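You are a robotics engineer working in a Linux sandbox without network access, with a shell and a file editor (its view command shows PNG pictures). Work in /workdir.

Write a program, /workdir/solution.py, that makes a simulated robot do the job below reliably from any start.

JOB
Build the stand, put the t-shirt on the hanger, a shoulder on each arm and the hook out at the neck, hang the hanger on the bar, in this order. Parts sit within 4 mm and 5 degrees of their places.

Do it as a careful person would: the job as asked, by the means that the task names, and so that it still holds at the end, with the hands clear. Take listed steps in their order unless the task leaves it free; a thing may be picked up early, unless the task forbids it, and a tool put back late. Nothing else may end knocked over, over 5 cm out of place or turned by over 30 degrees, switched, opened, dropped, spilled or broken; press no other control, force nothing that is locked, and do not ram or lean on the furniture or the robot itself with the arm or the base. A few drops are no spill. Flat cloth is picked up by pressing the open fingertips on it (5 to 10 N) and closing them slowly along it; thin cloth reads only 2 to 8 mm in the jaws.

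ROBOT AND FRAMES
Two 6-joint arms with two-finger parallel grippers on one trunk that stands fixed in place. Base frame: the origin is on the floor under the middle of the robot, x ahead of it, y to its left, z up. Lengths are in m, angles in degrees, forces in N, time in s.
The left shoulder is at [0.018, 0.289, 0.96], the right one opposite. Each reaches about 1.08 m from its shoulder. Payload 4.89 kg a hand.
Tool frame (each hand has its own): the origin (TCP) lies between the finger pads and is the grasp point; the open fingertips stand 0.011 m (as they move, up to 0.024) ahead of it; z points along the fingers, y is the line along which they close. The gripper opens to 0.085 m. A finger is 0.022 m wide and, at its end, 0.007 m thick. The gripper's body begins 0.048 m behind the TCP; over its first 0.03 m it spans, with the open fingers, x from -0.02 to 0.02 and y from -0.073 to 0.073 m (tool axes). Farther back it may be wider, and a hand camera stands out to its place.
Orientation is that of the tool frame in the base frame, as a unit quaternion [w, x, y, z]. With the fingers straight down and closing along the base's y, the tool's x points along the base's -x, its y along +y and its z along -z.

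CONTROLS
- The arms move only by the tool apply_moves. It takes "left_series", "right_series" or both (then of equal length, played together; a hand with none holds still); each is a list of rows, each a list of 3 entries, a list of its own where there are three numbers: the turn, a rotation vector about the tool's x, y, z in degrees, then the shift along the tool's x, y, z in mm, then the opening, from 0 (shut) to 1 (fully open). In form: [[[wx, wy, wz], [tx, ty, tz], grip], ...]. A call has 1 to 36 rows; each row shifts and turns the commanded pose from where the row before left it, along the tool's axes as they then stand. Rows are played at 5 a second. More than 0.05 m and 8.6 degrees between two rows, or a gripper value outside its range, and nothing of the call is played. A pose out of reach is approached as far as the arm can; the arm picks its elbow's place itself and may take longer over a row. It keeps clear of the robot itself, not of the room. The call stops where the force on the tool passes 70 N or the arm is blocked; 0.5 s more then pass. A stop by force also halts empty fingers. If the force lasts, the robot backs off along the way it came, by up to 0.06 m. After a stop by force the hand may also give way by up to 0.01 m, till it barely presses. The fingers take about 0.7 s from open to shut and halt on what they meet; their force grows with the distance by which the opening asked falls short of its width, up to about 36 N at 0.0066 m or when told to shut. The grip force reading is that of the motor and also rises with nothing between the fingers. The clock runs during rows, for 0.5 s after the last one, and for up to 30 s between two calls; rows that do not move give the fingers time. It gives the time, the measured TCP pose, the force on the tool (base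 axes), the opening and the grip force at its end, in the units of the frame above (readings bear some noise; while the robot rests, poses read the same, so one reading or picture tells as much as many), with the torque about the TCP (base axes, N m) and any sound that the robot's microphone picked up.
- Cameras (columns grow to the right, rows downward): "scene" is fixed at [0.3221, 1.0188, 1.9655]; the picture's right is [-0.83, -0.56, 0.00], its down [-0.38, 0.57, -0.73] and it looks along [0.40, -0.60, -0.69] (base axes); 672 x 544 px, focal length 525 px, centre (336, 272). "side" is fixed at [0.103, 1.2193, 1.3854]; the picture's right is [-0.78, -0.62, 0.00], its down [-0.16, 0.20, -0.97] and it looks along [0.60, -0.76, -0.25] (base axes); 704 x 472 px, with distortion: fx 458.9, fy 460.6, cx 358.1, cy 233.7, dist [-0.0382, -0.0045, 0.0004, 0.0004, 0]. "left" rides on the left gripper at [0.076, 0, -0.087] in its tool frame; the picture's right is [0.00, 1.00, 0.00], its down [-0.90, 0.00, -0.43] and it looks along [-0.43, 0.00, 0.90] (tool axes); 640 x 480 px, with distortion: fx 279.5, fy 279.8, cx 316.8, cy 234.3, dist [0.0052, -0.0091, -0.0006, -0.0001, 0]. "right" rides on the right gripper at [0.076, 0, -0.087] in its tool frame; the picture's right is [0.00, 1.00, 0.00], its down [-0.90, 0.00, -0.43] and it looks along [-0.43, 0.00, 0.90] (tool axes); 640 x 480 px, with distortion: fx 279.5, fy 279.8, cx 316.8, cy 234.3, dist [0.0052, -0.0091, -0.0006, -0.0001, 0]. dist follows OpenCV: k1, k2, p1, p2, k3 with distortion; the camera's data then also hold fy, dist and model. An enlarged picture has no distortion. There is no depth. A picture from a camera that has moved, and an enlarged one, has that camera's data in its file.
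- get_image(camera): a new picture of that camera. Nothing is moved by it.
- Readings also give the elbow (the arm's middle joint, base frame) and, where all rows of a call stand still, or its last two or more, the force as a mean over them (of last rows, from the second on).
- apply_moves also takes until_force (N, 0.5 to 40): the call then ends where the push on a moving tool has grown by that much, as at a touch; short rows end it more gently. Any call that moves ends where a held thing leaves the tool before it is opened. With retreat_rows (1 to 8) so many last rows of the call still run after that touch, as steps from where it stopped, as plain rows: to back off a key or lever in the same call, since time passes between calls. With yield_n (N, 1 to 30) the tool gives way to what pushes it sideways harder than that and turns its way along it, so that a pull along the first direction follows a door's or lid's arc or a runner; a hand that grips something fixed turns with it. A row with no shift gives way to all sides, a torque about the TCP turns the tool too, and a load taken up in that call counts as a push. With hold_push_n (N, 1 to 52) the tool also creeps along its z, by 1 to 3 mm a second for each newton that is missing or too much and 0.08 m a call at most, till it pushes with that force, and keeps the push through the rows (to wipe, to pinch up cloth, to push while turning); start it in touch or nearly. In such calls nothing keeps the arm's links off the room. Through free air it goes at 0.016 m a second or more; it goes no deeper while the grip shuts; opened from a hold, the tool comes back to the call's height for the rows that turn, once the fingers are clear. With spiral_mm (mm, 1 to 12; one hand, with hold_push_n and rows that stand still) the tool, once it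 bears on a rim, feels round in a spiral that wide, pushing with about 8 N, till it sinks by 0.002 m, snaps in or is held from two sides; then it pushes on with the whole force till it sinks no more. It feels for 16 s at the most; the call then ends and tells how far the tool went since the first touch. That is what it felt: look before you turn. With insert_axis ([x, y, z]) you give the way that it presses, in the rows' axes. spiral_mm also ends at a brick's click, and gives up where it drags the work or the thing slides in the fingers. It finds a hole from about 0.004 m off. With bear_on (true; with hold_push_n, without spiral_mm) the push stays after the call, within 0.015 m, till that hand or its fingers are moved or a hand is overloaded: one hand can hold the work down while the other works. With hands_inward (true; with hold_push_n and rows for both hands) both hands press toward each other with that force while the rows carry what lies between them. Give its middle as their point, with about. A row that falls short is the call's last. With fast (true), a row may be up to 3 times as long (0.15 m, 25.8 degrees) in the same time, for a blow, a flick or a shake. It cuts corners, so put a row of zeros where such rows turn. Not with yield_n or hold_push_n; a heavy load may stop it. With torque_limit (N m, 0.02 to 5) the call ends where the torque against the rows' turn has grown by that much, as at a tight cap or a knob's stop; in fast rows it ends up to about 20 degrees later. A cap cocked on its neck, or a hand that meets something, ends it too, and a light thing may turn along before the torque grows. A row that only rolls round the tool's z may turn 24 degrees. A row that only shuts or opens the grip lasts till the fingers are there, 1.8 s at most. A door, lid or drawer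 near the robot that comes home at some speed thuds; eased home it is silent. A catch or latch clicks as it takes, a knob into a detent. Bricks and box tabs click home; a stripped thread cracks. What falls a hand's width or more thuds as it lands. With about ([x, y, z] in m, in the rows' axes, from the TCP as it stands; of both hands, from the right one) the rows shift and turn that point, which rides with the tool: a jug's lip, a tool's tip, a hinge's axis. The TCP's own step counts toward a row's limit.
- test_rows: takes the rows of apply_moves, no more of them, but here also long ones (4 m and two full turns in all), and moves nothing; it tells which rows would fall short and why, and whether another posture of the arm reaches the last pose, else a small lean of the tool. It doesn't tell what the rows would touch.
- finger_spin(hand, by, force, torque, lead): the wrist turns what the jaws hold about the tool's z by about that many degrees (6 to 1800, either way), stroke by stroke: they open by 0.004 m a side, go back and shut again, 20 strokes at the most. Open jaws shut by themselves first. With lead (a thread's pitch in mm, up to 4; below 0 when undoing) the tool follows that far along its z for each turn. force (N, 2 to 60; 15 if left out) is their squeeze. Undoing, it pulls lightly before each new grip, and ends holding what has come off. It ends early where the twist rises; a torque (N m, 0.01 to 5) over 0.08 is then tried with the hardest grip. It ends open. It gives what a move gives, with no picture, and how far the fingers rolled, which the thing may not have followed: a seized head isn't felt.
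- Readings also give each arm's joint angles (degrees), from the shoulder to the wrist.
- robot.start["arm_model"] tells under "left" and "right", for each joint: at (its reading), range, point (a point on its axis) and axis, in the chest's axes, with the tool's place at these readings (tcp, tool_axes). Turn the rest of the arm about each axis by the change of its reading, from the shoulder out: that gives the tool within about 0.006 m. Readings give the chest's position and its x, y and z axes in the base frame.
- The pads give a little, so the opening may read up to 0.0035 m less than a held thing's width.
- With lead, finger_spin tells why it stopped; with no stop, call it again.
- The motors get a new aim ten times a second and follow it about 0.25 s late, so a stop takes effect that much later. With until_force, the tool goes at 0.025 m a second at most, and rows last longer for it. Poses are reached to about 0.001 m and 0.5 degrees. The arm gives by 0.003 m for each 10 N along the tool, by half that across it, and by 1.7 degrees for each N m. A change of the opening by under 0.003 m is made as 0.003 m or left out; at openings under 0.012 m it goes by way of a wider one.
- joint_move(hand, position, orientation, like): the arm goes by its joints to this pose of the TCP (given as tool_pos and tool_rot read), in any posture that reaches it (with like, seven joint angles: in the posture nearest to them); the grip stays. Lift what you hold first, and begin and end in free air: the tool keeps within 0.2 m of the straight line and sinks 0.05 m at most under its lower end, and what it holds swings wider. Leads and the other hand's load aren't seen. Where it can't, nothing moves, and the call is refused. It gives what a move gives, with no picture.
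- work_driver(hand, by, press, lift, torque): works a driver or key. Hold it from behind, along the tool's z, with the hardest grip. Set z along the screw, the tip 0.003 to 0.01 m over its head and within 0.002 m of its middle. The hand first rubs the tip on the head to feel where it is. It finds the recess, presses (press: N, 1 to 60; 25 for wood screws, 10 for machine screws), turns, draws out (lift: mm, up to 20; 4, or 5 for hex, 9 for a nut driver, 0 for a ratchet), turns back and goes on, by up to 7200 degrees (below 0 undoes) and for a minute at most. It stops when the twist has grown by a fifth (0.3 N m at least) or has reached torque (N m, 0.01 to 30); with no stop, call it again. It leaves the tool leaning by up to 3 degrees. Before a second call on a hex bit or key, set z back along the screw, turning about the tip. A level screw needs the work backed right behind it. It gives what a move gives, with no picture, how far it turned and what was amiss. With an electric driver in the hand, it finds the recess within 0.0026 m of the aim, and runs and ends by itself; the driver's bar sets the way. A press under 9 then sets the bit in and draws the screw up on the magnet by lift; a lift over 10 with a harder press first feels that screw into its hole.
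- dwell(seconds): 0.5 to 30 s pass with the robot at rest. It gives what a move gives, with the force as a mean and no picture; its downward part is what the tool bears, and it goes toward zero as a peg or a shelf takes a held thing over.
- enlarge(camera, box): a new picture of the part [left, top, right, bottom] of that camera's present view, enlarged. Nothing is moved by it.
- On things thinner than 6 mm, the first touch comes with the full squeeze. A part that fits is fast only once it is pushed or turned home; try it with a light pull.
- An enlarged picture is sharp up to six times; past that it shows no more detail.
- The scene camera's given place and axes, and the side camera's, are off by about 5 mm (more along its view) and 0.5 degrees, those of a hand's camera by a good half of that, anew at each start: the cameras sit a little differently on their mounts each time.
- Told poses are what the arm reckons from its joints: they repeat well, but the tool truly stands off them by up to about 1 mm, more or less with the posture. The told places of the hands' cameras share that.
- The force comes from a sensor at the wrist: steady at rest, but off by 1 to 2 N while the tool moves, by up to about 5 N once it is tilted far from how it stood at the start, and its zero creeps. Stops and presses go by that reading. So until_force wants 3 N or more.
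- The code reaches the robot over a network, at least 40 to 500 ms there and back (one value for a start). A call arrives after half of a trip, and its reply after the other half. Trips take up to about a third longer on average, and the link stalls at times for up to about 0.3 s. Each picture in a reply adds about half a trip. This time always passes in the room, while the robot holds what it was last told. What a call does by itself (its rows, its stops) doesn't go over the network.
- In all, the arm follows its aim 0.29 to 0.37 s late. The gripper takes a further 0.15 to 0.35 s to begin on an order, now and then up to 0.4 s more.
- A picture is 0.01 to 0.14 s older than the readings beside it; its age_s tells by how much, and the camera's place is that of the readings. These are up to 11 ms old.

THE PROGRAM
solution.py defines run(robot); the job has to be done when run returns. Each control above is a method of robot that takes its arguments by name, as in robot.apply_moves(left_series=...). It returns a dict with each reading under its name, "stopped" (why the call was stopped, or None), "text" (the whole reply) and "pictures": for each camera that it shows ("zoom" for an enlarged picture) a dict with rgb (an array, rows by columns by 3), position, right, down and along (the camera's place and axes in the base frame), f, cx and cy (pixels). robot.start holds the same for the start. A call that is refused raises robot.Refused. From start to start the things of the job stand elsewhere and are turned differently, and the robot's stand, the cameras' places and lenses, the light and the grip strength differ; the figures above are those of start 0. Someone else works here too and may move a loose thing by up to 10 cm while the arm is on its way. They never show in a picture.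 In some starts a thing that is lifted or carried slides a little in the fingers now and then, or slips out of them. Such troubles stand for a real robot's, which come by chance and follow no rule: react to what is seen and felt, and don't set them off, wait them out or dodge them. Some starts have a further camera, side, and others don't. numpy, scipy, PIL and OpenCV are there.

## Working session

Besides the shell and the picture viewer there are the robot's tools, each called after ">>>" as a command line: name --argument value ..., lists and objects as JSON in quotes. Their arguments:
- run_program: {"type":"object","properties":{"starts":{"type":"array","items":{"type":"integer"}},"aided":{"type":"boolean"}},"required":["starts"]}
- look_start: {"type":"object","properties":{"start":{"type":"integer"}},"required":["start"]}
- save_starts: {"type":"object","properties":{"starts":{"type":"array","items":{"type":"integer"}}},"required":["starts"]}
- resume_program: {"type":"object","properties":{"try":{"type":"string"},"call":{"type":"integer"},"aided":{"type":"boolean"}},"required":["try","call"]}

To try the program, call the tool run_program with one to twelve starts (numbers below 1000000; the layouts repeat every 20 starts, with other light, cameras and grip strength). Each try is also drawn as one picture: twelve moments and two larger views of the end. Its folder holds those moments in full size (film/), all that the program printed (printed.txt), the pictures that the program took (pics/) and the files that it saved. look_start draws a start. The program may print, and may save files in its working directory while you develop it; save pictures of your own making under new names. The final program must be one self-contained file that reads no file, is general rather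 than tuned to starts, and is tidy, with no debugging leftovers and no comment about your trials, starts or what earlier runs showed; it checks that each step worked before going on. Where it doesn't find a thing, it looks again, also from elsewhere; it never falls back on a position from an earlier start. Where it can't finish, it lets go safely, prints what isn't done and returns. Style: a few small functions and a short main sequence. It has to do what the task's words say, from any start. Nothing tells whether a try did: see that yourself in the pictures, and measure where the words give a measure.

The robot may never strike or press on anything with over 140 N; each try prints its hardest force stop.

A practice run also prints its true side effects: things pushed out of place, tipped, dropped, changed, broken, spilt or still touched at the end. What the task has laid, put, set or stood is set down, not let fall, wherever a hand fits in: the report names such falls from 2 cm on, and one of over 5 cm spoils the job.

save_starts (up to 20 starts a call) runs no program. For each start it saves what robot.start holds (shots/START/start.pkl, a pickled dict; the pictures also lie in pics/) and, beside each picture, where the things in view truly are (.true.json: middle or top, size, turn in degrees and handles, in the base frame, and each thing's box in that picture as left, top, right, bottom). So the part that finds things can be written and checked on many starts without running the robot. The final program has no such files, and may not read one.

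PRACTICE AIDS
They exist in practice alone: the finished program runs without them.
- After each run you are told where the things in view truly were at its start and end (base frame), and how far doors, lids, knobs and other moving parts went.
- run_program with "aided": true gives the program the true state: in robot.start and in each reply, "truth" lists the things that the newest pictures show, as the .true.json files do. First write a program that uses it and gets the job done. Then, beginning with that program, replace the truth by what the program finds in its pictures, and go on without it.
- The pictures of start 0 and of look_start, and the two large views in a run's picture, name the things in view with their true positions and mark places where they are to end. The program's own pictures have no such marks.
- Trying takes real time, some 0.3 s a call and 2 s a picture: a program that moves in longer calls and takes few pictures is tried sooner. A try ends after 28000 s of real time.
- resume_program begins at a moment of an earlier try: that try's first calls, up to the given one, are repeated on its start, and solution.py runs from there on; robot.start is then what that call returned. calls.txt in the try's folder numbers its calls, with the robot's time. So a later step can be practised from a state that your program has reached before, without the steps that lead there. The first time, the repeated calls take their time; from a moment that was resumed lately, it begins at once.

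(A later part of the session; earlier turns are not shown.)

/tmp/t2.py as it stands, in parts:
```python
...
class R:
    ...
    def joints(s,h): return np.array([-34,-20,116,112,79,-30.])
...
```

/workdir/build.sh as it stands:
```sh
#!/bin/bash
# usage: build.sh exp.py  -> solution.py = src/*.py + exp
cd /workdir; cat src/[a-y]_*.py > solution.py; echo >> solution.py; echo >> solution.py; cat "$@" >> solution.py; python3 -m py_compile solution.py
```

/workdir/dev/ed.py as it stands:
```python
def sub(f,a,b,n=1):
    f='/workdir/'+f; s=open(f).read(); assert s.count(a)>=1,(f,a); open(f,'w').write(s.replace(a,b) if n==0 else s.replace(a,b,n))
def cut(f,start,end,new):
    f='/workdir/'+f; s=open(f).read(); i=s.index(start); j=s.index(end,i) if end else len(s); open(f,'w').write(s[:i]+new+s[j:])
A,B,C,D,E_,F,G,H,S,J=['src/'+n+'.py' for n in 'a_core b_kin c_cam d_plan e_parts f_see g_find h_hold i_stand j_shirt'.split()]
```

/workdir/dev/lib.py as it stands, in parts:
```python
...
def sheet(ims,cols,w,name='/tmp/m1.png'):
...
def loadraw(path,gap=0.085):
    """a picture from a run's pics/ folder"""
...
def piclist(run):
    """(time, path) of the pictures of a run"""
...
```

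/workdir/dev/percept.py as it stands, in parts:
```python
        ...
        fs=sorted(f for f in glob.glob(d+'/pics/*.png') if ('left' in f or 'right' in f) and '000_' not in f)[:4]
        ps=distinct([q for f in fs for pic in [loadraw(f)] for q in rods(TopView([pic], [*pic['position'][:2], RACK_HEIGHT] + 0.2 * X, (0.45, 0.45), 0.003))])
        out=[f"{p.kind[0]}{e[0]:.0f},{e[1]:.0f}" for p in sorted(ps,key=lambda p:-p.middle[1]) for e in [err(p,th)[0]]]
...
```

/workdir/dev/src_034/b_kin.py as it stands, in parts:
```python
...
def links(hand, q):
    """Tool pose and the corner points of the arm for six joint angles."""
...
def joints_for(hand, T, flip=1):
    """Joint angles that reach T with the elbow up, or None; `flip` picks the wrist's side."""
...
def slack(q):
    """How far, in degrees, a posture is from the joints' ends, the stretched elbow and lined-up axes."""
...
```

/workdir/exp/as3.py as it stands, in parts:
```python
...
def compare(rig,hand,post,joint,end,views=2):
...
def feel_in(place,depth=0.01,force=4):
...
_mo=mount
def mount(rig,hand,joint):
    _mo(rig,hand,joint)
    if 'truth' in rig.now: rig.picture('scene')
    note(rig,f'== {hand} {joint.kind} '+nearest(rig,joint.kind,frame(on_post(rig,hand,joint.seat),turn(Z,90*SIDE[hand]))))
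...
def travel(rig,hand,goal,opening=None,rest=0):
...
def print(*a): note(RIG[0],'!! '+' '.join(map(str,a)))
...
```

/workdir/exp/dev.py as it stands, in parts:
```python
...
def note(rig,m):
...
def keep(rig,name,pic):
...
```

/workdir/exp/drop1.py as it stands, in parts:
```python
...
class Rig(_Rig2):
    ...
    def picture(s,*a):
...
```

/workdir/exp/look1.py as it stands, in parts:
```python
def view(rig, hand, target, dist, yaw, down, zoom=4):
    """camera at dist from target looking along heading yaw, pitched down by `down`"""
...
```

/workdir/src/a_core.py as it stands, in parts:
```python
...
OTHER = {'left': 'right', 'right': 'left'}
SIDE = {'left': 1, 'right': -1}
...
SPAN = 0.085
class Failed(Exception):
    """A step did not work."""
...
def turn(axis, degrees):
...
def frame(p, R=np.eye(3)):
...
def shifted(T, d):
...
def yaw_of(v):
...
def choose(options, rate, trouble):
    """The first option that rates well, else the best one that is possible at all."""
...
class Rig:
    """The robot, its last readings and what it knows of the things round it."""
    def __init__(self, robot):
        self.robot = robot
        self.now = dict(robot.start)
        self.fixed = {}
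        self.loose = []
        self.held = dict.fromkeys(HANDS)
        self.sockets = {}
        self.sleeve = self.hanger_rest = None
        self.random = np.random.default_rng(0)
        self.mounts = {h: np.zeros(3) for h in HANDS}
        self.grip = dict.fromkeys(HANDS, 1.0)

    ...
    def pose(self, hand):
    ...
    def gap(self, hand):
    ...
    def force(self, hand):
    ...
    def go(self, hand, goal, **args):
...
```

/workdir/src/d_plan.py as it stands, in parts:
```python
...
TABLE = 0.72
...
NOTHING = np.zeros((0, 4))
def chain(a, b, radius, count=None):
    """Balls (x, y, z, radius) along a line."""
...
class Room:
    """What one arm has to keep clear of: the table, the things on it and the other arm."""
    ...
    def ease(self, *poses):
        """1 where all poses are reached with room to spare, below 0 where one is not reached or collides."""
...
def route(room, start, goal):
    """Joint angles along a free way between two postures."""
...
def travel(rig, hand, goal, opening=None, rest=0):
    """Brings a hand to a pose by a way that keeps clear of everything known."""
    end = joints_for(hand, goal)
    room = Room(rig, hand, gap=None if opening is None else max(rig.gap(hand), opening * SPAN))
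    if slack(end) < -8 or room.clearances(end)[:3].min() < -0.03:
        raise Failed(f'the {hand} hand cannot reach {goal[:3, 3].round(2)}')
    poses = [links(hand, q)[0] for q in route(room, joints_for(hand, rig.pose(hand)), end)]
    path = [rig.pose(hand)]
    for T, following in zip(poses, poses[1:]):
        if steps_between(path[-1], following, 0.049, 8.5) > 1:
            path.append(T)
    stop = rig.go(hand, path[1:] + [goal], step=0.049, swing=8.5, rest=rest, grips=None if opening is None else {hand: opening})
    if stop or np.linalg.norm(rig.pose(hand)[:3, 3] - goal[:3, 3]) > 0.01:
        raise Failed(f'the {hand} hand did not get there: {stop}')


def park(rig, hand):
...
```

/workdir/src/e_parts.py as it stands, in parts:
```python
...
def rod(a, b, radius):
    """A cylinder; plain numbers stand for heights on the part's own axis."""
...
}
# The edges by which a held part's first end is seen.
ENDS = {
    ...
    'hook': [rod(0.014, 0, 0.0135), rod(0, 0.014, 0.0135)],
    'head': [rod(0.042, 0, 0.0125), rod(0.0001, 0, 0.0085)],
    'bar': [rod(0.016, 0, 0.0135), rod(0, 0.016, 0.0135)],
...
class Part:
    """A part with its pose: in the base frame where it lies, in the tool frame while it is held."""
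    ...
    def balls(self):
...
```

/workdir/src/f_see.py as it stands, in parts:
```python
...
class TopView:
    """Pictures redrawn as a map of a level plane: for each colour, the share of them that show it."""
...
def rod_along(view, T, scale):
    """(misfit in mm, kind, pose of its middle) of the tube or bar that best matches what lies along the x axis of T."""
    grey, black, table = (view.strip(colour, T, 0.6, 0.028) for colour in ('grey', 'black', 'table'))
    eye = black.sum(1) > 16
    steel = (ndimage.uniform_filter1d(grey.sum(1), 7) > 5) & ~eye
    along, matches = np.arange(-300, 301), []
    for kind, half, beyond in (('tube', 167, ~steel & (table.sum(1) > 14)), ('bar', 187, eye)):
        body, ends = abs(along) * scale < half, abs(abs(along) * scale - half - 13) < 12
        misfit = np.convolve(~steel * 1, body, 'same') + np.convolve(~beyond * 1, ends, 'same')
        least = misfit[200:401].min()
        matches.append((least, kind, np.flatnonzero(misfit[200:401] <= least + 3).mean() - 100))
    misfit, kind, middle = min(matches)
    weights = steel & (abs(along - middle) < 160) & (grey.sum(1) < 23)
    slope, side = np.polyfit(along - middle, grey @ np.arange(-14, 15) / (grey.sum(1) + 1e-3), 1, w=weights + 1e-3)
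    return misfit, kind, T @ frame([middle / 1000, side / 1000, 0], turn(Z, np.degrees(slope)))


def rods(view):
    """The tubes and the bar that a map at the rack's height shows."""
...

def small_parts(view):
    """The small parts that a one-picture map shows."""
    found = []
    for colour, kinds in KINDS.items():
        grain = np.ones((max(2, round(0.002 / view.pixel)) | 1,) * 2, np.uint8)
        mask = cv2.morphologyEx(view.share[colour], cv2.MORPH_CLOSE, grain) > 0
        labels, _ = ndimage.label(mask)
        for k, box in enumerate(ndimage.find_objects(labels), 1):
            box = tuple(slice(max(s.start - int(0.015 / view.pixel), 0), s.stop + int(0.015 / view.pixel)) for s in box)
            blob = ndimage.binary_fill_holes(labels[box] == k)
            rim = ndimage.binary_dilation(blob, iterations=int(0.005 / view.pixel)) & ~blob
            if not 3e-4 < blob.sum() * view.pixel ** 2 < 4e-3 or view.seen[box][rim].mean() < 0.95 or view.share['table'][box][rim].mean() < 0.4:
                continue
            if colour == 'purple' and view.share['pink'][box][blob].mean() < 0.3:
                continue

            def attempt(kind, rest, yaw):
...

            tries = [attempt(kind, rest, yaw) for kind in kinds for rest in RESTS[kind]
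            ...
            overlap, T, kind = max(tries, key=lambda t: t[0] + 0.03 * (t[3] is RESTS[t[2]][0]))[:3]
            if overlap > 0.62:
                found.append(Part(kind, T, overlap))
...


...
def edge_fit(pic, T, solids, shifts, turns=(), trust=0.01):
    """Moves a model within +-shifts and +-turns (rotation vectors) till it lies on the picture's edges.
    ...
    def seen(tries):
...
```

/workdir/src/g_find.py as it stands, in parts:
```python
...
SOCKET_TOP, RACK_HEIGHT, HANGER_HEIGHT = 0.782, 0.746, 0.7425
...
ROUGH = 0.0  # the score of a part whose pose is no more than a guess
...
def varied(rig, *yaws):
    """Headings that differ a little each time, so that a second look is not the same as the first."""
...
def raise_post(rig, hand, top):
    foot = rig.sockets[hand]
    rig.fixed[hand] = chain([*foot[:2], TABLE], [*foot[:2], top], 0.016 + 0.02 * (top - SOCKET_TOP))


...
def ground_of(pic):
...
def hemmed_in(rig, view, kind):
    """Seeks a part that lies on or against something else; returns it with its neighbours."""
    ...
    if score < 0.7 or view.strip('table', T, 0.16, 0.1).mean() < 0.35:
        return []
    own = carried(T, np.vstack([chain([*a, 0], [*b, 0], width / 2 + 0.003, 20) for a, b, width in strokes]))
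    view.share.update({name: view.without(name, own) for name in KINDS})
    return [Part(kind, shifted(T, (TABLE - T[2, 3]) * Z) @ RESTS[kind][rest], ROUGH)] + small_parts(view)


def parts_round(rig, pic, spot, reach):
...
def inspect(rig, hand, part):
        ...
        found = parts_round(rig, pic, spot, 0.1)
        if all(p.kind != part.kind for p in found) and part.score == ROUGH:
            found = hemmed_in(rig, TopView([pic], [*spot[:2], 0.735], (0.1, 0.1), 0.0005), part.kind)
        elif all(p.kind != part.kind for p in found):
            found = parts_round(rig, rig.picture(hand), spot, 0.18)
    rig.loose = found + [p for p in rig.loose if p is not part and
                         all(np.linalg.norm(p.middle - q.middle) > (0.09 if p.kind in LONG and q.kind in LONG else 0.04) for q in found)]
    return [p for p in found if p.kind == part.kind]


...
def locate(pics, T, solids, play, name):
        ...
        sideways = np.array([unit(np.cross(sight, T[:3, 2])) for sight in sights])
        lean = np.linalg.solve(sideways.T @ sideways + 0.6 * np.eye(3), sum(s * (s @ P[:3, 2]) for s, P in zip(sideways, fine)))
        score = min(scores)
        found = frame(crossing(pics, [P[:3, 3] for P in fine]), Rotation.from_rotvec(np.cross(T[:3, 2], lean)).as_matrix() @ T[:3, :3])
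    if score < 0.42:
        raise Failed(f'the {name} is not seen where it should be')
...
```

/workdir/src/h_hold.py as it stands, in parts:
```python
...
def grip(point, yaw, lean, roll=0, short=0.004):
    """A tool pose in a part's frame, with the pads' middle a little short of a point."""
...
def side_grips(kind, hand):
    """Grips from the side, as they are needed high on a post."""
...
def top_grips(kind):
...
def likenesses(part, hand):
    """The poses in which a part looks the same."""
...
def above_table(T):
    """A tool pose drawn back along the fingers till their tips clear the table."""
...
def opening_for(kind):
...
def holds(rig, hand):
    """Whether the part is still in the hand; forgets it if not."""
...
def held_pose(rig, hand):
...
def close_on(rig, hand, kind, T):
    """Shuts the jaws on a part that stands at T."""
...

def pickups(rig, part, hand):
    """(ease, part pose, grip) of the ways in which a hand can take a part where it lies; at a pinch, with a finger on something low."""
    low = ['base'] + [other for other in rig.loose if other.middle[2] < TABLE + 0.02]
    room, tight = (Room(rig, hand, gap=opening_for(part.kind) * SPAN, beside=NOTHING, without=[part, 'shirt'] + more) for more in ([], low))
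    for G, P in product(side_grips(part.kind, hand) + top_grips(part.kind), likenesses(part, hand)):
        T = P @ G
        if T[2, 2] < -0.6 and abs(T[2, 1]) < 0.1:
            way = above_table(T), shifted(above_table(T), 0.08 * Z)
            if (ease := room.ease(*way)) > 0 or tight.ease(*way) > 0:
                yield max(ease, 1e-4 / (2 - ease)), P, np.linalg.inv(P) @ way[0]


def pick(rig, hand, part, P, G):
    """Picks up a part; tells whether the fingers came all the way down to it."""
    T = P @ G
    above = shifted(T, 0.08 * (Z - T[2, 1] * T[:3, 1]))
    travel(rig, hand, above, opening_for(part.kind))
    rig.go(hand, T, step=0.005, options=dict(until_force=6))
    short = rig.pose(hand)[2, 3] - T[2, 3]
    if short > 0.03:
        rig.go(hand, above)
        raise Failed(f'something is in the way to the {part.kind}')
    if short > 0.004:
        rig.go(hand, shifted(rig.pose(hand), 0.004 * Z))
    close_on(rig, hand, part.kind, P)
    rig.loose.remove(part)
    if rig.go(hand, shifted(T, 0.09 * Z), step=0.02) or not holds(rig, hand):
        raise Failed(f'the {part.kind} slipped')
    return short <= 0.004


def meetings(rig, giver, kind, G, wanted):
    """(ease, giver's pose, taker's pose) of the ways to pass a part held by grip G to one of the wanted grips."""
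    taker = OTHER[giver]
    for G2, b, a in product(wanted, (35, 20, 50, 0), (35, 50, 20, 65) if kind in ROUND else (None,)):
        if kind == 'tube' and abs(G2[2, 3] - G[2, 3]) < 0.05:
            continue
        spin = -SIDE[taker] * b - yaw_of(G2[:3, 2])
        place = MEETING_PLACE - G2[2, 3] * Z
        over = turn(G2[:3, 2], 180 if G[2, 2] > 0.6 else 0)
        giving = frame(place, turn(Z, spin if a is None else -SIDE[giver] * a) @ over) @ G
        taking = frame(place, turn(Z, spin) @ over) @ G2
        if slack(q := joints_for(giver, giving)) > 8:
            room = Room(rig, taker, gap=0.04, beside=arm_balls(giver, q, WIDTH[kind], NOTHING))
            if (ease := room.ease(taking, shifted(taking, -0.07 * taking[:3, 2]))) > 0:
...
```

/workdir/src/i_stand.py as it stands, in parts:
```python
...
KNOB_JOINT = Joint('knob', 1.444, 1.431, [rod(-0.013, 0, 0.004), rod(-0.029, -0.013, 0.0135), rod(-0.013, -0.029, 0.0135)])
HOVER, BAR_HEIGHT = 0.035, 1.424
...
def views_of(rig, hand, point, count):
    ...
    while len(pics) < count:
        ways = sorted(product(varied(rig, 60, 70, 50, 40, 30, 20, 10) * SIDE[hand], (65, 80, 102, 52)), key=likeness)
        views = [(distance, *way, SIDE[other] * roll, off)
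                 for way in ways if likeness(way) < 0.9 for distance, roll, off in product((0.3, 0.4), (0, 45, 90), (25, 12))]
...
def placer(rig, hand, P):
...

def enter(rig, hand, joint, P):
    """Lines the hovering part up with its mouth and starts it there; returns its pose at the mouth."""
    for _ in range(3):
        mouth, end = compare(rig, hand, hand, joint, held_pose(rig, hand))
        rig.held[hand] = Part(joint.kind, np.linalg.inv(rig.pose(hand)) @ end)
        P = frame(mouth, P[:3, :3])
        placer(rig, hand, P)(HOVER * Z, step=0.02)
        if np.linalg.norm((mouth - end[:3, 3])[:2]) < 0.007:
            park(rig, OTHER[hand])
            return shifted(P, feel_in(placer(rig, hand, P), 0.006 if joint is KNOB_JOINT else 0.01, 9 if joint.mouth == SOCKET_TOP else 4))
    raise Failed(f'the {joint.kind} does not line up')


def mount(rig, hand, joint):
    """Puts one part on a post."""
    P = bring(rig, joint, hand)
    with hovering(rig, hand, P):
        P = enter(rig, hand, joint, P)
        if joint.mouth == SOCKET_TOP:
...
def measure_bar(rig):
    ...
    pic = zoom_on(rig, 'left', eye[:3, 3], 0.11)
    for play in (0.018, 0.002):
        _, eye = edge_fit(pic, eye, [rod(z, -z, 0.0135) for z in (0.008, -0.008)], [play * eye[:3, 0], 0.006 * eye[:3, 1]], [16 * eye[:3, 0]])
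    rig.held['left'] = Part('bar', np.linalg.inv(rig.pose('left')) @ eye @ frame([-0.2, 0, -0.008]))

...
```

```bash
cd /workdir; cp -r src dev/src_035; python3 - <<'E'
exec(open('dev/ed.py').read()); K='src/k_hanger.py'
sub(E_,"'head': [rod(0.042, 0, 0.0125), rod(0.0001, 0, 0.0085)],","'head': [rod(0.004, 0, 0.0125), rod(0.0001, 0, 0.0085), rod(0.026, 0.043, 0.0125), rod(0.046, 0.07, 0.004)],")
sub(E_,"# The edges by which a held part's first end is seen.","# The edges by which a held part is seen past the fingers.")
sub(F,"eye = black.sum(1) > 16","eye = black.sum(1) > 13")
sub(F,"""            if not 3e-4 < blob.sum() * view.pixel ** 2 < 4e-3 or view.seen[box][rim].mean() < 0.95 or view.share['table'][box][rim].mean() < 0.4:
""","""            ground = view.share['table'][box] + view.share['grey'][box] * (colour == 'pink')
            if not 3e-4 < blob.sum() * view.pixel ** 2 < 4e-3 or view.seen[box][rim].mean() < 0.95 or ground[rim].mean() < 0.4:
""")
sub(G,"""        lean = np.linalg.solve(sideways.T @ sideways + 0.6 * np.eye(3), sum(s * (s @ P[:3, 2]) for s, P in zip(sideways, fine)))
""","""        leans = np.array([s @ P[:3, 2] for s, P in zip(sideways, fine)])
        doubt = 0.6 if abs(leans).max() < 0.06 else 0.15
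        lean = np.linalg.solve(sideways.T @ sideways + doubt * np.eye(3), leans @ sideways)
""")
sub(G,"if score < 0.42:","if score < 0.38:")
sub(G,"""    rig.fixed[hand] = chain([*foot[:2], TABLE], [*foot[:2], top], 0.016 + 0.02 * (top - SOCKET_TOP))
""","""    rig.fixed[hand] = balls = chain([*foot[:2], TABLE], [*foot[:2], top], 0.016)
    balls[:, 3] += 0.02 * (balls[:, 2] - SOCKET_TOP)
""")
sub(D,"""    poses = [links(hand, q)[0] for q in route(room, joints_for(hand, rig.pose(hand)), end)]
""","""    start = joints_for(hand, rig.pose(hand))
    poses = [links(hand, q)[0] for q in route(room, rig.joints(hand) if start is None else start, end)]
""")
sub(A,"        self.loose = []\n","        self.loose = []\n        self.misses = []\n")
cut(H,"def pickups(","def meetings(",'''def pickups(rig, part, hand):
    """(ease, part pose, grip) of the ways in which a hand can take a part where it lies.

    At a pinch the hand leans more than it should, or a finger brushes the base or another loose thing."""
    room, tight = (Room(rig, hand, gap=opening_for(part.kind) * SPAN, beside=NOTHING, without=[part, 'shirt'] + more)
                   for more in ([], ['base'] + rig.loose))
    for leans, worth in (((0,), 1), ((20, -20, 35, -35), 0.01)):
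        free = False
        for G, P, lean in product(side_grips(part.kind, hand) + top_grips(part.kind), likenesses(part, hand), leans):
            T = P @ G @ frame(0 * Z, turn(Y, lean))
            if T[2, 2] < -0.6 and abs(T[2, 1]) < 0.1:
                way = above_table(T), shifted(above_table(T), 0.08 * Z)
                if (ease := room.ease(*way)) > 0 or tight.ease(*way) > 0:
                    free |= ease > 0
                    misses = sum(np.linalg.norm(way[0][:3, 3] - spot) < 0.012 for spot in rig.misses)
                    yield max(worth * ease, 1e-4 / (2 - ease)) * 0.01 ** misses, P, np.linalg.inv(P) @ way[0]
        if free:
            break


def pick(rig, hand, part, P, G):
    """Picks up a part; tells whether the fingers came all the way down to it."""
    T = P @ G
    above = shifted(T, 0.08 * (Z - T[2, 1] * T[:3, 1]))
    travel(rig, hand, above, opening_for(part.kind))
    rig.go(hand, T, step=0.005, options=dict(until_force=6))
    short = rig.pose(hand)[2, 3] - T[2, 3]
    try:
        if short > 0.03:
            rig.go(hand, above)
            raise Failed(f'something is in the way to the {part.kind}')
        if short > 0.004:
            rig.go(hand, shifted(rig.pose(hand), 0.004 * Z))
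        close_on(rig, hand, part.kind, P)
    except Failed:
        rig.misses.append(T[:3, 3])
        raise
    rig.loose.remove(part)
    if rig.go(hand, shifted(T, 0.09 * Z), step=0.02) or not holds(rig, hand):
        raise Failed(f'the {part.kind} slipped')
    return short <= 0.004


''')
sub(H,"        if slack(q := joints_for(giver, giving)) > 8:\n","        if slack(q := joints_for(giver, giving)) > 8 and slack(joints_for(giver, giving @ frame(-0.08 * Z))) > 0:\n")
sub(S,"""        ways = sorted(product(varied(rig, 60, 70, 50, 40, 30, 20, 10) * SIDE[hand], (65, 80, 102, 52)), key=likeness)
""","""        leans = (82, 102) if rig.held[hand].kind in ('head', 'knob') else (65, 80, 102, 52)  # from above, a finger hides these two
        ways = sorted(product(varied(rig, 60, 70, 50, 40, 30, 20, 10) * SIDE[hand], leans), key=likeness)
""")
cut(S,"def enter(","def mount(",'''def enter(rig, hand, joint, P):
    """Lines the hovering part up with its mouth and starts it there; returns its pose at the mouth."""
    for look in range(5):
        mouth, end = compare(rig, hand, hand, joint, held_pose(rig, hand))
        rig.held[hand] = Part(joint.kind, np.linalg.inv(rig.pose(hand)) @ end)
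        P = frame(mouth, P[:3, :3])
        place = placer(rig, hand, P)
        place(HOVER * Z, step=0.02)
        if np.linalg.norm((mouth - end[:3, 3])[:2]) < 0.007 and end[2, 2] > np.cos(np.radians(2 + look / 2)):
            park(rig, OTHER[hand])
            spot = feel_in(place, 0.006 if joint is KNOB_JOINT else 0.01, 9 if joint.mouth == SOCKET_TOP else 4)
            if not holds(rig, hand):
                raise Failed(f'the {joint.kind} slipped')
            return shifted(P, spot)
    raise Failed(f'the {joint.kind} does not line up')


''')
sub(S,"""    for play in (0.018, 0.002):
        _, eye = edge_fit(pic, eye, [rod(z, -z, 0.0135) for z in (0.008, -0.008)], [play * eye[:3, 0], 0.006 * eye[:3, 1]], [16 * eye[:3, 0]])
""","""    shape, (along, across, _) = [rod(z, -z, 0.0135) for z in (0.008, -0.008)], eye[:3, :3].T
    for play, rolls in ((0.018, (0, 30, -30, 60, -60, 90)), (0.002, (0,))):
        fits = (edge_fit(pic, eye @ frame(0 * X, turn(X, roll)), shape, [play * along, 0.006 * across], [16 * along]) for roll in rolls)
        _, eye = choose(fits, lambda fit: fit[0], 'the bar is not seen in the hand')
""")
E
sed -i 's/0.003))\])$/0.003))],0.03)/' dev/percept.py
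(python3 dev/percept.py dev/src_035 long '034_*' > /tmp/a.txt &  python3 dev/percept.py src long '034_*' > /tmp/b.txt; wait); diff /tmp/a.txt /tmp/b.txt | cut -c1-330;  (python3 dev/percept.py dev/src_035 over '034_*' '035_*' > /tmp/a.txt &  python3 dev/percept.py src over '034_*' '035_*' > /tmp/b.txt; wait); diff /tmp/a.txt /tmp/b.txt; python3 /tmp/t2.py; python3 - <<'E'
exec(open('dev/lib.py').read())
for t,f in piclist('035_start249'):
    if 870<t<1030 and 'zoom' in f:
        p=loadraw(f); print(t,[(q.kind,q.middle,round(q.score,2)) for q in rods(TopView([p],[0.754,-0.013,RACK_HEIGHT],(0.33,0.33),0.002))])
E
```

```text
3,8c3,8
< 314 (t3,-3 t2,-4 t2,-6 t4,-6) (t3,-1 t2,-2 t3,-3 b3,-3) (t4,-1 t3,-2 b3,-3) (t3,-1 b3,-2) (b4,-0)
< 315 (t3,-0 t4,-0 t2,-0 t1,-1) (t6,0 t2,1 t2,-0 b2,-0) (t2,1 t2,-0 b2,0) (t2,1 b2,1)
< 316 (t3,2 t3,1 t3,1 t4,0) (t-7,-2 t-8,-1 t-8,-1 b-8,0) (t-8,-1 t-7,-1 b-8,-0) (t-7,-1 b-8,-0) (b-8,-1)
< 317 (t4,2 t2,2 t2,1 t2,0) (t2,3 t3,3 t3,2 b2,2) (t3,4 t3,3 b2,3) (t3,3 b2,4) (b2,4)
< 318 (t-2,0 t-3,0 t-2,-1 t-3,-0) (t-2,0 t-3,-0 t-3,-0 b-2,-0) (t-2,1 t-3,1 b-2,1) (t-3,1 b-0,2) (b-1,2)
< 319 (t4,-2 t3,-2 t4,-2 t2,-1) (t4,-1 t4,-0 t3,-0 b3,0) (t4,-0 t3,0 b4,1) (t4,-0 b4,1) (b4,1)
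---
> 314 (t3,-3 t2,-4 t2,-6 t4,-6) (t3,-1 t2,-2 t3,-3 b2,-3) (t4,-1 t3,-2 b3,-3) (t3,-1 b3,-2) (b4,-0)
> 315 (t3,-0 t4,-0 t2,-0 t1,-1) (t6,0 t2,1 t2,-0 b1,0) (t2,1 t2,-0 b1,0) (t2,1 b2,1)
> 316 (t3,2 t3,1 t3,1 t4,0) (t-7,-2 t-8,-1 t-8,-1 b-9,0) (t-8,-1 t-7,-1 b-9,-0) (t-7,-1 b-8,-0) (b-8,-1)
> 317 (t4,2 t2,2 t2,1 t2,0) (t2,3 t3,3 t3,2 b1,3) (t3,4 t3,3 b2,3) (t3,3 b1,4) (b3,4)
> 318 (t-2,0 t-3,0 t-2,-1 t-3,-0) (t-2,0 t-3,-0 t-3,-0 b-2,-0) (t-2,1 t-3,1 b-2,1) (t-3,1 b-1,2) (b-1,2)
> 319 (t4,-2 t3,-2 t4,-2 t2,-1) (t4,-1 t4,-0 t3,-0 b4,0) (t4,-0 t3,0 b3,1) (t4,-0 b4,1) (b4,1)
10c10
< 325 (t5,-4 t5,-5 t5,-5) (t5,-4 t5,-4 t5,-4 b6,-4) (t5,-4 t5,-5 b6,-4) (t5,-5 b6,-4) (b6,-4)
---
> 325 (t5,-4 t5,-5 t5,-5) (t5,-4 t5,-4 t5,-4 b5,-4) (t5,-4 t5,-5 b6,-4) (t5,-5 b5,-4) (b6,-4)
12c12
< 331 (t2,7 t3,7 t4,6 t5,6 b4,5) (t3,-4 t2,-4 t3,-4 b-0,-4) (t3,-4 t4,-4 b-0,-4) (t4,-4 b-0,-3) (b1,-3)
---
> 331 (t2,7 t3,7 t4,6 t5,6 b4,6) (t3,-4 t2,-4 t3,-4 b0,-4) (t3,-4 t4,-4 b0,-4) (t4,-4 b0,-3) (b1,-3)
5,8c5,8
< 316 t4,-5 t4,-6 t4,-5 t3,-6 b1,-5
< 317 t2,2 t1,2 t1,2 t2,1 b-0,1
< 318 t2,-2 t3,-2 t2,-3 t2,-3 b2,-5
< 319 t-3,2 t-2,2 t-1,2 t-1,2 b-1,3
---
> 316 t4,-5 t4,-6 t4,-5 t3,-6 b2,-5
> 317 t2,2 t1,2 t1,2 t2,1 b0,1
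> 318 t2,-2 t3,-2 t2,-3 t2,-3 b3,-5
> 319 t-3,2 t-2,2 t-1,2 t-1,2 b-2,3
11,13c11,13
< 328 t2,1 t1,1 t1,-1 t0,-2 b1,-1
< 331 t5,-0 t6,-0 t7,-1 t7,-6 b4,-7
< 240 t6,-0 t2,-2 t5,-1 t4,-1 b4,-2
---
> 328 t2,1 t1,1 t1,-1 t0,-2 b0,-1
> 331 t5,-0 t6,-0 t7,-1 t7,-6 b5,-7
> 240 t6,-0 t2,-2 t5,-1 t4,-1 b5,-1
16c16
< 243 t7,3 t6,3 t6,2 t6,2 b5,1
---
> 243 t7,3 t6,3 t6,2 t6,2 b6,1
035_start246 {'left': array([0.9261, 0.1269, 0.782 ]), 'right': array([ 0.9679, -0.2709,  0.782 ])} []
  small [] hemmed []
035_start248 {'left': array([0.909 , 0.1639, 0.782 ]), 'right': array([ 0.895 , -0.2359,  0.782 ])} [('hook', array([0.845, 0.204, 0.731]), np.float64(0.89))]
  small [('hook', array([0.841, 0.203, 0.731]), array([ 0.1,  0. , -1. ]), np.float64(0.95))] hemmed [('hook', array([0.843, 0.202, 0.727]))]
   left 9 3.955579554560519e-05
   right 2 3.955579554560525e-05
035_start242 {'left': array([0.876 , 0.1579, 0.782 ]), 'right': array([ 0.862 , -0.2419,  0.782 ])} [('joiner', array([0.936, 0.389, 0.732]), np.float64(0.87))]
  small [('joiner', array([0.933, 0.39 , 0.732]), array([-1.,  0.,  0.]), np.float64(0.87))] hemmed [('joiner', array([0.932, 0.389, 0.732]))]
   left 27 4.484968014407559e-05
   right 0 0
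879.3 [('bar', array([ 0.7522, -0.0158,  0.728 ]), np.float64(0.71))]
880.0 [('tube', array([ 0.7551, -0.0293,  0.728 ]), np.float64(0.71))]
907.8 [('bar', array([ 0.7541, -0.0134,  0.728 ]), np.float64(0.8))]
908.5 [('bar', array([ 0.7542, -0.014 ,  0.728 ]), np.float64(0.8))]
943.9 [('bar', array([ 0.7543, -0.0124,  0.728 ]), np.float64(0.8))]
944.6 [('bar', array([ 0.7544, -0.0134,  0.728 ]), np.float64(0.76))]
981.8 [('bar', array([ 0.7544, -0.0128,  0.728 ]), np.float64(0.77))]
982.4 [('bar', array([ 0.7544, -0.0132,  0.728 ]), np.float64(0.77))]
1016.0 [('bar', array([ 0.7543, -0.0135,  0.728 ]), np.float64(0.78))]
1016.7 [('bar', array([ 0.7543, -0.0135,  0.728 ]), np.float64(0.78))]
```

```bash
cd /workdir; python3 - <<'E'
__name__='x'; exec(open('/tmp/t2.py').read())
ims=[]
for t,f in piclist('035_start246'):
    if 839<t<912 and 'zoom' in f:
        pic=loadraw(f); v=TopView([pic],[0.974,-0.044,0.735],(0.1,0.1),0.0005); print(t,pic['f'],[(p.kind,p.middle,p.pose[2,:3],p.score) for p in small_parts(v)])
        ims+=[pic['rgb'],(np.dstack([v.share['pink'],v.share['table']*.4+v.share['grey']*.7,v.share['purple']])*255).astype(np.uint8)]
sheet(ims,4,400)
E
```

```text
873.4 587.9 []
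874.7 785.0 []
910.4 583.9 []
911.7 781.4 []
```

View /tmp/m1.png

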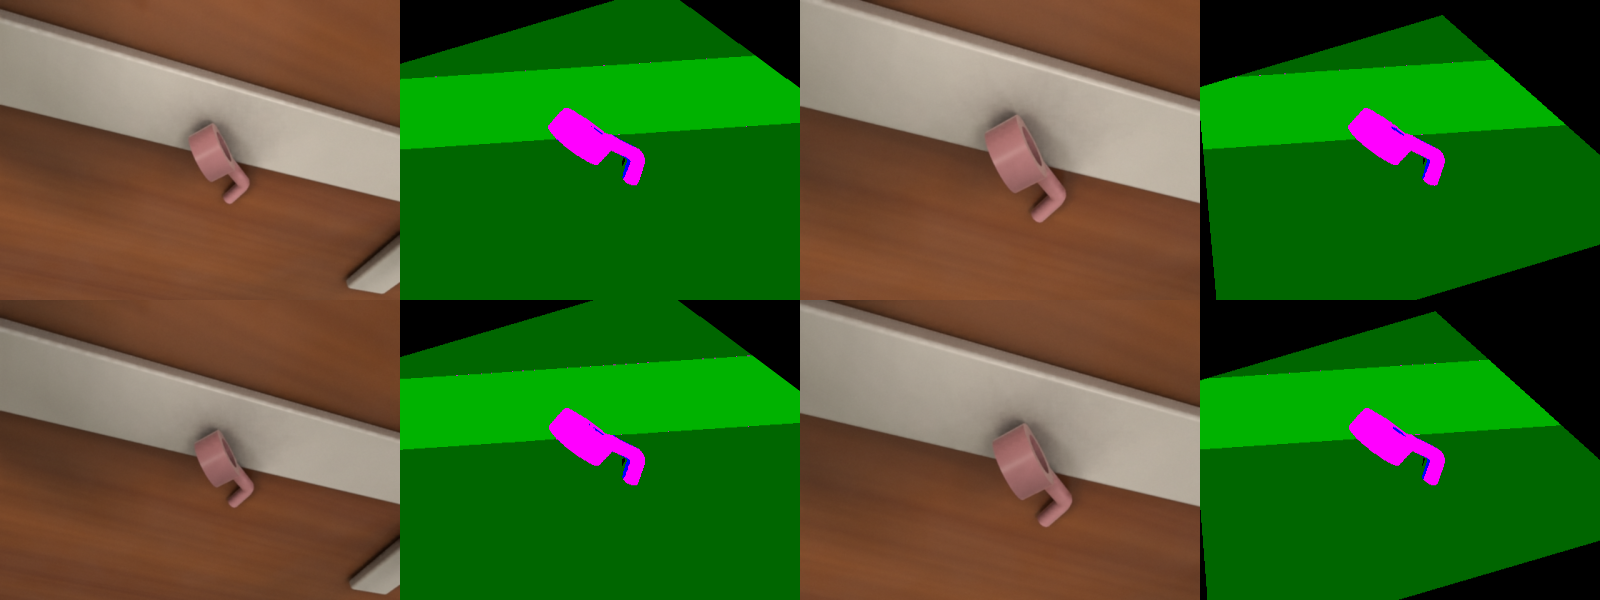

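```bash
cd /workdir; python3 - <<'E'
exec(open('dev/ed.py').read())
sub(F,'def small_parts(view):\n    """The small parts that a one-picture map shows."""','def small_parts(view, least=0.62):\n    """The small parts that a one-picture map shows, each with at least that overlap of model and blob."""')
sub(F,"if overlap > 0.62:","if overlap > least:")
__name__='x'; exec(open('/tmp/t2.py').read())
for t,f in piclist('035_start246'):
    if 825<t<912 and 'scene' not in f:
        pic=loadraw(f); v=TopView([pic],[0.974,-0.044,0.735],(0.1,0.1),0.0005) if 'zoom' in f else ground_of(pic); print(t,pic['f'],[(p.kind,p.middle.round(3),p.pose[2,:3].round(1),round(yaw_of(p.pose[:3,0])),round(float(p.score),2)) for p in small_parts(v,0.4) if p.score<0.7 or p.kind=='hook'])
E
```

```text
827.0 279.5 [('joiner', array([0.555, 0.283, 0.758]), array([0., 0., 1.]), -7, 0.48)]
829.9 279.5 []
834.5 279.5 [('head', array([ 0.865, -0.277,  0.732]), array([-1.,  0.,  0.]), 29, 0.56), ('joiner', array([ 0.553, -0.437,  0.758]), array([0., 0., 1.]), -10, 0.44)]
837.4 279.5 []
847.0 279.5 []
850.6 279.5 []
857.5 279.5 [('hook', array([ 0.967, -0.058,  0.733]), array([0., 1., 0.]), 62, 0.81)]
861.1 279.5 []
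873.4 587.9 [('hook', array([ 0.97 , -0.054,  0.727]), array([-0.,  0.,  1.]), 64, 0.61)]
874.0 279.5 [('hook', array([ 0.971, -0.053,  0.727]), array([-0.,  0.,  1.]), 65, 0.62)]
874.7 785.0 [('hook', array([ 0.97 , -0.054,  0.727]), array([-0.,  0.,  1.]), 64, 0.61)]
884.4 279.5 []
887.1 279.5 []
893.1 279.5 [('hook', array([ 0.972, -0.064,  0.727]), array([-0.,  0.,  1.]), 67, 0.65)]
896.0 279.5 [('head', array([0.609, 0.031, 0.741]), array([0., 0., 1.]), 0, 0.69)]
910.4 583.9 [('hook', array([ 0.971, -0.053,  0.727]), array([-0.,  0.,  1.]), 64, 0.62)]
911.1 279.5 [('hook', array([ 0.971, -0.053,  0.727]), array([-0.,  0.,  1.]), 64, 0.63)]
911.7 781.4 [('hook', array([ 0.971, -0.053,  0.727]), array([-0.,  0.,  1.]), 65, 0.61)]
```

```bash
cd /workdir; python3 - <<'E'
exec(open('dev/ed.py').read())
sub(G,"""< 0.35:
        return []
""","""< 0.35:
        return [Part(kind, part.pose, ROUGH) for part in small_parts(view, 0.5) if part.kind == kind] if kind == 'hook' else []
""")
sub(G,"""        if all(p.kind != part.kind for p in found) and part.score == ROUGH:
            found = hemmed_in(rig, TopView([pic], [*spot[:2], 0.735], (0.1, 0.1), 0.0005), part.kind)
        elif all(p.kind != part.kind for p in found):
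            found = parts_round(rig, rig.picture(hand), spot, 0.18)
""","""        if all(p.kind != part.kind for p in found):
            found = (hemmed_in(rig, TopView([pic], [*spot[:2], 0.735], (0.1, 0.1), 0.0005), part.kind)
                     or parts_round(rig, rig.picture(hand), spot, 0.18))
""")
E
python3 /tmp/t2.py | head -4; cat dev/fake.py | head -120; cat dev/patch.py /tmp/dry.sh
```

```text
035_start246 {'left': array([0.9261, 0.1269, 0.782 ]), 'right': array([ 0.9679, -0.2709,  0.782 ])} []
  small [] hemmed [('hook', array([ 0.97 , -0.054,  0.727]))]
   left 0 0
   right 12 3.844629187753133e-05
"""kinematic dry run of solution.py: python3 dev/fake.py START"""
import sys,pickle,json,glob,numpy as np,os,time
src=open('/workdir/solution.py').read(); G={}; exec(compile(src,'solution.py','exec'),G)
from scipy.spatial.transform import Rotation
os.makedirs('/tmp/fk',exist_ok=True); os.chdir('/tmp/fk')
if os.path.exists('log.txt'): os.remove('log.txt')
G['keep']=lambda *a: None
if os.path.exists('/workdir/dev/patch.py'): exec(open('/workdir/dev/patch.py').read(),G)
class Fake:
    class Refused(Exception): pass
    def __init__(s,n):
        s.n=n
        s.start=pickle.load(open(f'/workdir/shots/{n}/start.pkl','rb'))
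        th={}
        for f in glob.glob(f'/workdir/shots/{n}/pics/*.true.json'):
            for x in json.load(open(f))['things']: th[(x['name'],tuple(x['centre']))]=x
        s.start['truth']=list(th.values()); s.now=dict(s.start); s.now['text']=''
        for t in s.start['truth']:
            if t['name']=='t-shirt': t['neck']=[0.627,0.178,1.085]
        s.T={h:G['Rig'](s).pose(h) for h in ('left','right')}; s.calls=0; s.width={'left':0.002,'right':0.002}
    def apply_moves(s,**a):
        s.calls+=1
        for h in s.T:
            for w,t,g in a.get(h+'_series',[]):
                assert np.linalg.norm(w)<8.6*(3 if a.get('fast') else 1)+1e-6 and np.linalg.norm(t)<50*(3 if a.get('fast') else 1)+1e-6
                s.T[h]=s.T[h]@G['frame'](np.array(t)/1000,Rotation.from_rotvec(np.radians(w)).as_matrix())
                s.now[h+'_finger_gap']=max(s.width[h],g*0.085)
            if a.get(h+'_series') and a.get('insert_axis'): s.T[h]=s.T[h]@G['frame'](np.array(a['insert_axis'])*G.get('SINK',0.013))
            q=G['joints_for'](h,s.T[h])
            if G['slack'](q)<0: sys.stderr.write(f'{s.n} {h} t={s.now["clock"]} bad {q}\n')
            x,y,z,w=Rotation.from_matrix(s.T[h][:3,:3]).as_quat()
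            s.now[h+'_tool_rot']=[w,x,y,z]; s.now[h+'_tool_pos']=list(s.T[h][:3,3])
            if q is not None: s.now[h+'_joint angles']=list(np.insert(q,2,0))
        s.now['clock']=round(s.now['clock']+0.7+0.2*max(len(a.get(h+'_series',[])) for h in s.T),1)
        return dict(s.now)
    def dwell(s,seconds): s.now['clock']+=seconds; return dict(s.now)
    def get_image(s,camera): return dict(s.now,pictures=s.start['pictures'])
    def enlarge(s,camera,box): return dict(s.now,pictures={'zoom':s.start['pictures'][camera]})
np.set_printoptions(precision=3,suppress=True,linewidth=200)
for n in sys.argv[1:]:
    import io,contextlib,traceback
    buf=io.StringIO(); r=Fake(int(n)); t0=time.time()
    try:
        with contextlib.redirect_stdout(buf): G['run'](r)
        print(n,'ok',r.now['clock'],'calls',r.calls,'cpu',round(time.time()-t0),buf.getvalue()[-int(os.environ.get("N",1400)):])
    except Exception as e:
        print(n,buf.getvalue()[-int(os.environ.get("N",1400)):]); tb=traceback.extract_tb(e.__traceback__); print(" > ".join(f"{f.name}:{f.lineno}" for f in tb[1:]), repr(e)[:200])
NAMES={'joiner':'tube joiner','hook':'side hook','head':'post head','knob':'end knob','tube':'steel tube','bar':'top bar','eye':'top bar','hanger':'hanger'}
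def true_parts(th):
    out=[]
    for kind,name in list(NAMES.items())[:6]:
        for t in th:
            if t['name']!=name: continue
            c=np.array(t['centre']); y=t['yaw']
            if kind=='tube': T=frame(c,turn(Z,wrap(y+90,180)))@frame(-0.1675*X,turn(Y,90))
            elif kind=='bar': T=frame(c-0.008*Z,turn(Z,y))
            elif kind=='hook': T=frame([*(c-0.025*heading(y))[:2],TABLE],turn(Z,y))@RESTS[kind][0]
            elif kind=='knob': T=frame([*(c+0.016*heading(y))[:2],TABLE],turn(Z,y+180))@RESTS[kind][0]
            else: T=frame([*c[:2],TABLE])
            out.append(Part(kind,T))
    return out
class _V:
    def __init__(s,*a): s.share={'purple':np.zeros((9,9))}
    def figure(s,*a): return 0,0
    def peak(s,*a):
        b=[t for t in TH if t['name']=='rail base'][0]; return 1,frame([*b['centre'][:2],0.732],turn(Z,b['yaw']+180))
    def point(s,p): c=[t for t in TH if t['name']=='t-shirt'][0]['centre']; return np.array([[c[0]+a,c[1]+b,0.732] for a in (-.05,0,.05) for b in (-.06,0,.06)])
TopView=_V
_survey=survey; _inspect=inspect
def survey(rig,attempt=0):
    global TH,small_parts,rods
    TH=rig.robot.start['truth']; parts=rig.loose or true_parts(TH)
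    small_parts=lambda v:[p for p in rig.loose or parts if p.kind not in LONG]; rods=lambda v:[p for p in rig.loose or parts if p.kind in LONG]
    _survey(rig,attempt)
def edge_fit(pics,T,*a,**k): return 1,T
class _F: cost=0
def _ls(f,x,**a): r=_F(); r.x=x; return r
class optimize: least_squares=staticmethod(_ls)
def clear_of(*a): return None
_co=close_on
def close_on(rig,hand,kind,T):
    rig.robot.width[hand]=0.0075 if kind=='hook' and abs(rig.pose(hand)[2,2])<0.5 else WIDTH[kind]
    _co(rig,hand,kind,T)
    G=np.linalg.inv(rig.held[hand].pose); print(f'{kind[:2]}{hand[0].upper()}{G[2,3]*1000:.0f}/{np.degrees(np.arccos(np.clip(-G[2,2],-1,1))):.0f}'+('r' if G[2,0]>0.5 else ''),end=' ')
_sd=set_down
def set_down(rig,hand): print('RELAY',end=' '); _sd(rig,hand)
def press_on(*a): return True
DRY=1
def slide_home(rig,hand,place,way): place(way); let_go(rig,hand)
_tv=views_of
def views_of(rig,hand,point,count):
    r=_tv(rig,hand,point,count); print('v'+'/'.join(f"{yaw_of(point-p['position']):.0f}^{np.degrees(np.arcsin(unit(p['position']-point)[2])):.0f}" for p in r),end=' '); return r
def zoom_on(rig,camera,point,size): return camera in HANDS and camera_at(rig,camera,rig.pose(camera))



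def hangers(view):
    t=[t for t in TH if t['name']=='hanger'][0]
    return [Part('hanger',frame(np.r_[t['centre'][:2],HANGER_HEIGHT]+0.024*heading(t['yaw']+90),turn(Z,t['yaw']+180)@turn(X,90)))]
import builtins,os; print=builtins.print
MODE=os.environ.get('MODE','')
def note(rig,m):
    if '!!' in m or 'travel' in m: print(m)
def keep(*a): pass
_play=Rig.play
def _pl(s,paths,*a,**k):
    if 'bar' in s.fixed and s.robot.now.get('watch'):
      worst=(1,)
      for i in range(len(next(iter(paths.values())))):
        q={h:joints_for(h,paths[h][i]) if h in paths else s.joints(h) for h in HANDS}
        for h in HANDS:
            if slack(q[h])<0: print('SLACK',h,s.now['clock'],i,q[h]); return _play(s,paths,*a,**k)
        for h in paths:
            r=Room(s,h,load=NOTHING,beside=arm_balls(OTHER[h],q[OTHER[h]],s.gap(OTHER[h]),NOTHING),without=['shirt']+s.loose); c=r.clearances(q[h]).min(1)[[1,2,3,0]]+[0,0,0,0.022]
            c[0]=min(c[0],distances(arm_balls(h,q[h],s.gap(h),load_of(s,h)),r.things).min())
            worst=min(worst,(round(c.min(),3),h,['things','arm','trunk','table'][int(c.argmin())],i))
      if worst[0]<0.012: print('CLOSE',float(worst[0]),*worst[1:],end='; ')
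    return _play(s,paths,*a,**k)
Rig.play=_pl
def tension(rig): return 3 if 'nothread' in MODE and rig.now['clock']<200 else 15
_bs0=build_stand
def build_stand(rig):
    if 'full' in MODE: _bs0(rig)
    else:
        survey(rig); rig.loose=[p for p in rig.loose if p.kind=='hanger']
        for h in HANDS: raise_post(rig,h,1.462); rig.fixed[h,'hook']=Part('hook',frame(on_post(rig,h,1.108),turn(Z,yaw_of(rig.sockets[h]-rig.sockets[OTHER[h]])))).balls()
        rig.fixed['bar'] = chain(*(on_post(rig, h, BAR_HEIGHT) for h in HANDS), 0.02)
        rig.robot.now['watch']=1
        if 'adjust' in MODE:
            with suppress(Failed): true_up(rig)
    rig.robot.now['watch']=1; rig.robot.width=dict.fromkeys(HANDS,0.002)
_lg0=let_go
def let_go(rig,hand,away=None): _lg0(rig,hand,away); rig.robot.width[hand]=0.002
def edge_fit(pic,T,solids,*a,**k):
    if 'adjust' in MODE and RIG[0].random.random()<0.45:
        if solids[0] is SOLIDS['hook'][0] and len(solids)==4: return 1,T@frame(0*Z,turn(Z,RIG[0].random.uniform(-20,20)))
        if len(solids)==6: return 1,T@frame(RIG[0].random.uniform(-0.025,0.025)*X,turn(Z,RIG[0].random.uniform(-3,3)))
    return 1,T
def sleeve_in(pics,near): return np.array([t for t in TH if t['name']=='t-shirt'][0]['corners'][0])
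def lip_in(pic,spots):
    az=-90 if 'noneck' not in MODE else np.random.default_rng(int(RIG[0].now['clock'])//20).uniform(-170,-10)
    s=np.exp(-np.linalg.norm(spots-NECK_LEVEL-0.055*heading(az),axis=1)/0.01); SEEN.append(s); return s
_pc0=pinch_collar
def pinch_collar(rig,*a):
    rig.robot.width['right']=0 if 'nopinch' in MODE and rig.random.random()<0.8 else 0.002
    return _pc0(rig,*a)
def neck_offset(pic,H): return RIG[0].random.choice([0.07,0.07,0])
def sleeve_edge(pic,H): return RIG[0].random.choice([-0.12,-0.2])
def cloth_on(pic,grid): return np.ones(3),0
_hw=hanging_way
def hanging_way(P): global LASTP; LASTP=P; return _hw(P)
_hu=hang_up
def hang_up(rig): _hu(rig); D=np.linalg.inv(rail(rig))@LASTP; print(f'at {D[1,3]:.2f} {yaw_of(D[:3,0]):.0f}',end=' ')
if 'giveup' in MODE:
    def _fail(rig): raise Failed('test')
    globals()[MODE.split('giveup:')[1]]=_fail
dry() { m=$1; shift; MODE=$m N=${N:-330} python3 dev/fake.py "$@" | sed -f /tmp/F.sed | sed -E -f /tmp/G.sed; }
```

```bash
cd /workdir; python3 - <<'E'
exec(open('dev/ed.py').read())
sub(G,"""            found = (hemmed_in(rig, TopView([pic], [*spot[:2], 0.735], (0.1, 0.1), 0.0005), part.kind)
                     or parts_round(rig, rig.picture(hand), spot, 0.18))
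""","""            found = parts_round(rig, rig.picture(hand), spot, 0.18)
        if all(p.kind != part.kind for p in found):
            found = hemmed_in(rig, TopView([pic], [*spot[:2], 0.735], (0.1, 0.1), 0.0005), part.kind) or found
""")
E
cat > exp/r250.py <<'E'
def run(robot):
    rig=Rig(robot); rig.grip['right']=0; h='right'
    def st(m):
        keep(rig,m,rig.picture(h,[170,120,470,345])); rig.picture('scene'); ts=[(t['name'][-4:],t['centre'],t['tilt']) for t in rig.now['truth'] if t['centre'][1]<-0.1 and t['centre'][2]>1.3]
        note(rig,f"{m} tcp {rig.pose(h)[:3,3]} F {rig.force(h)} gap {rig.gap(h)} {ts}")
    st('a')
    rig.go(h, shifted(rig.pose(h), [0.006,0.001,0]), step=0.003, options=dict(until_force=5)); st('b')
    note(rig,rig.go(h, shifted(rig.pose(h), -0.04 * Z), step=0.0012, options=dict(until_force=30))); note(rig,str('snap' in rig.now['text'])); st('c')
    rig.go(h, shifted(rig.pose(h), 0.045 * Z), step=0.01); st('d')
E
./build.sh exp/dev.py exp/r250.py
```

```text
(no output)
```

>>> resume_program --try "035_start250" --call 497 --aided true

```text
start 250: the program ran to its end; ended at 1321 s after 11 calls; force stops 0; side effects: cr knob2 is still touched; cr tube4 was dropped, not set down; cr tube1 was dropped, not set down; cr bar was dropped, not set down; picture: runs/037_start250/film.png
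truly, at the start (base frame, m): rail base middle [0.913, -0.038, 0.751], turned -94.0 degrees; steel tube middle [0.789, -0.389, 0.746], turned -86.0 degrees; steel tube middle [0.796, -0.473, 0.746], turned -86.0 degrees; tube joiner middle [0.566, -0.222, 0.758], turned -100.0 degrees; side hook middle [0.654, 0.189, 0.731], turned 110.0 degrees; post head middle [0.604, -0.005, 0.756], turned -42.0 degrees; steel tube middle [0.792, -0.431, 0.746], turned -86.0 degrees; steel tube middle [0.799, -0.515, 0.746], turned -86.0 degrees; tube joiner middle [0.672, -0.149, 0.758], turned 15.0 degrees; side hook middle [0.722, 0.036, 0.731], turned -66.0 degrees; post head middle [0.649, -0.308, 0.756], turned 75.0 degrees; top bar middle [0.802, -0.556, 0.746], turned 4.0 degrees; end knob middle [0.735, 0.206, 0.732], turned 78.0 degrees; end knob middle [0.621, 0.059, 0.732], turned -176.0 degrees; t-shirt middle [0.679, 0.39, 0.755], its own corners (two of the hem, then the upper outer ends) [[0.646, 0.373, 0.734], [0.612, 0.402, 0.721], [0.657, 0.345, 0.721], [0.592, 0.457, 0.721]], the middle of its top edge [0.721, 0.405, 0.722], 15% lying open; hanger middle [0.997, 0.413, 0.742], turned -96.0 degrees
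truly, at the end (base frame, m): rail base middle [0.913, -0.038, 0.751], turned -94.0 degrees; steel tube middle [0.927, 0.161, 0.9], turned -74.0 degrees; steel tube middle [0.918, 0.161, 1.24], turned -16.0 degrees; tube joiner middle [0.898, -0.238, 1.07], turned -107.0 degrees; side hook middle [0.896, -0.263, 1.117], turned -93.0 degrees; post head middle [0.89, -0.238, 1.409], turned -58.0 degrees; steel tube middle [0.898, -0.238, 0.899], turned -89.0 degrees; steel tube middle [0.894, -0.238, 1.24], turned 23.0 degrees; tube joiner middle [0.926, 0.161, 1.07], turned 43.0 degrees; side hook middle [0.926, 0.187, 1.117], turned 85.0 degrees; post head middle [0.909, 0.161, 1.409], turned 120.0 degrees; top bar middle [0.899, -0.039, 1.424], turned -93.0 degrees; end knob middle [0.907, 0.161, 1.448], turned 171.0 degrees; end knob middle [0.888, -0.237, 1.49], turned -158.0 degrees; t-shirt middle [0.679, 0.39, 0.755], its own corners (two of the hem, then the upper outer ends) [[0.646, 0.373, 0.734], [0.612, 0.402, 0.721], [0.657, 0.345, 0.721], [0.592, 0.457, 0.721]], the middle of its top edge [0.721, 0.405, 0.722], 15% lying open; hanger middle [0.997, 0.413, 0.742], turned -96.0 degrees
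```

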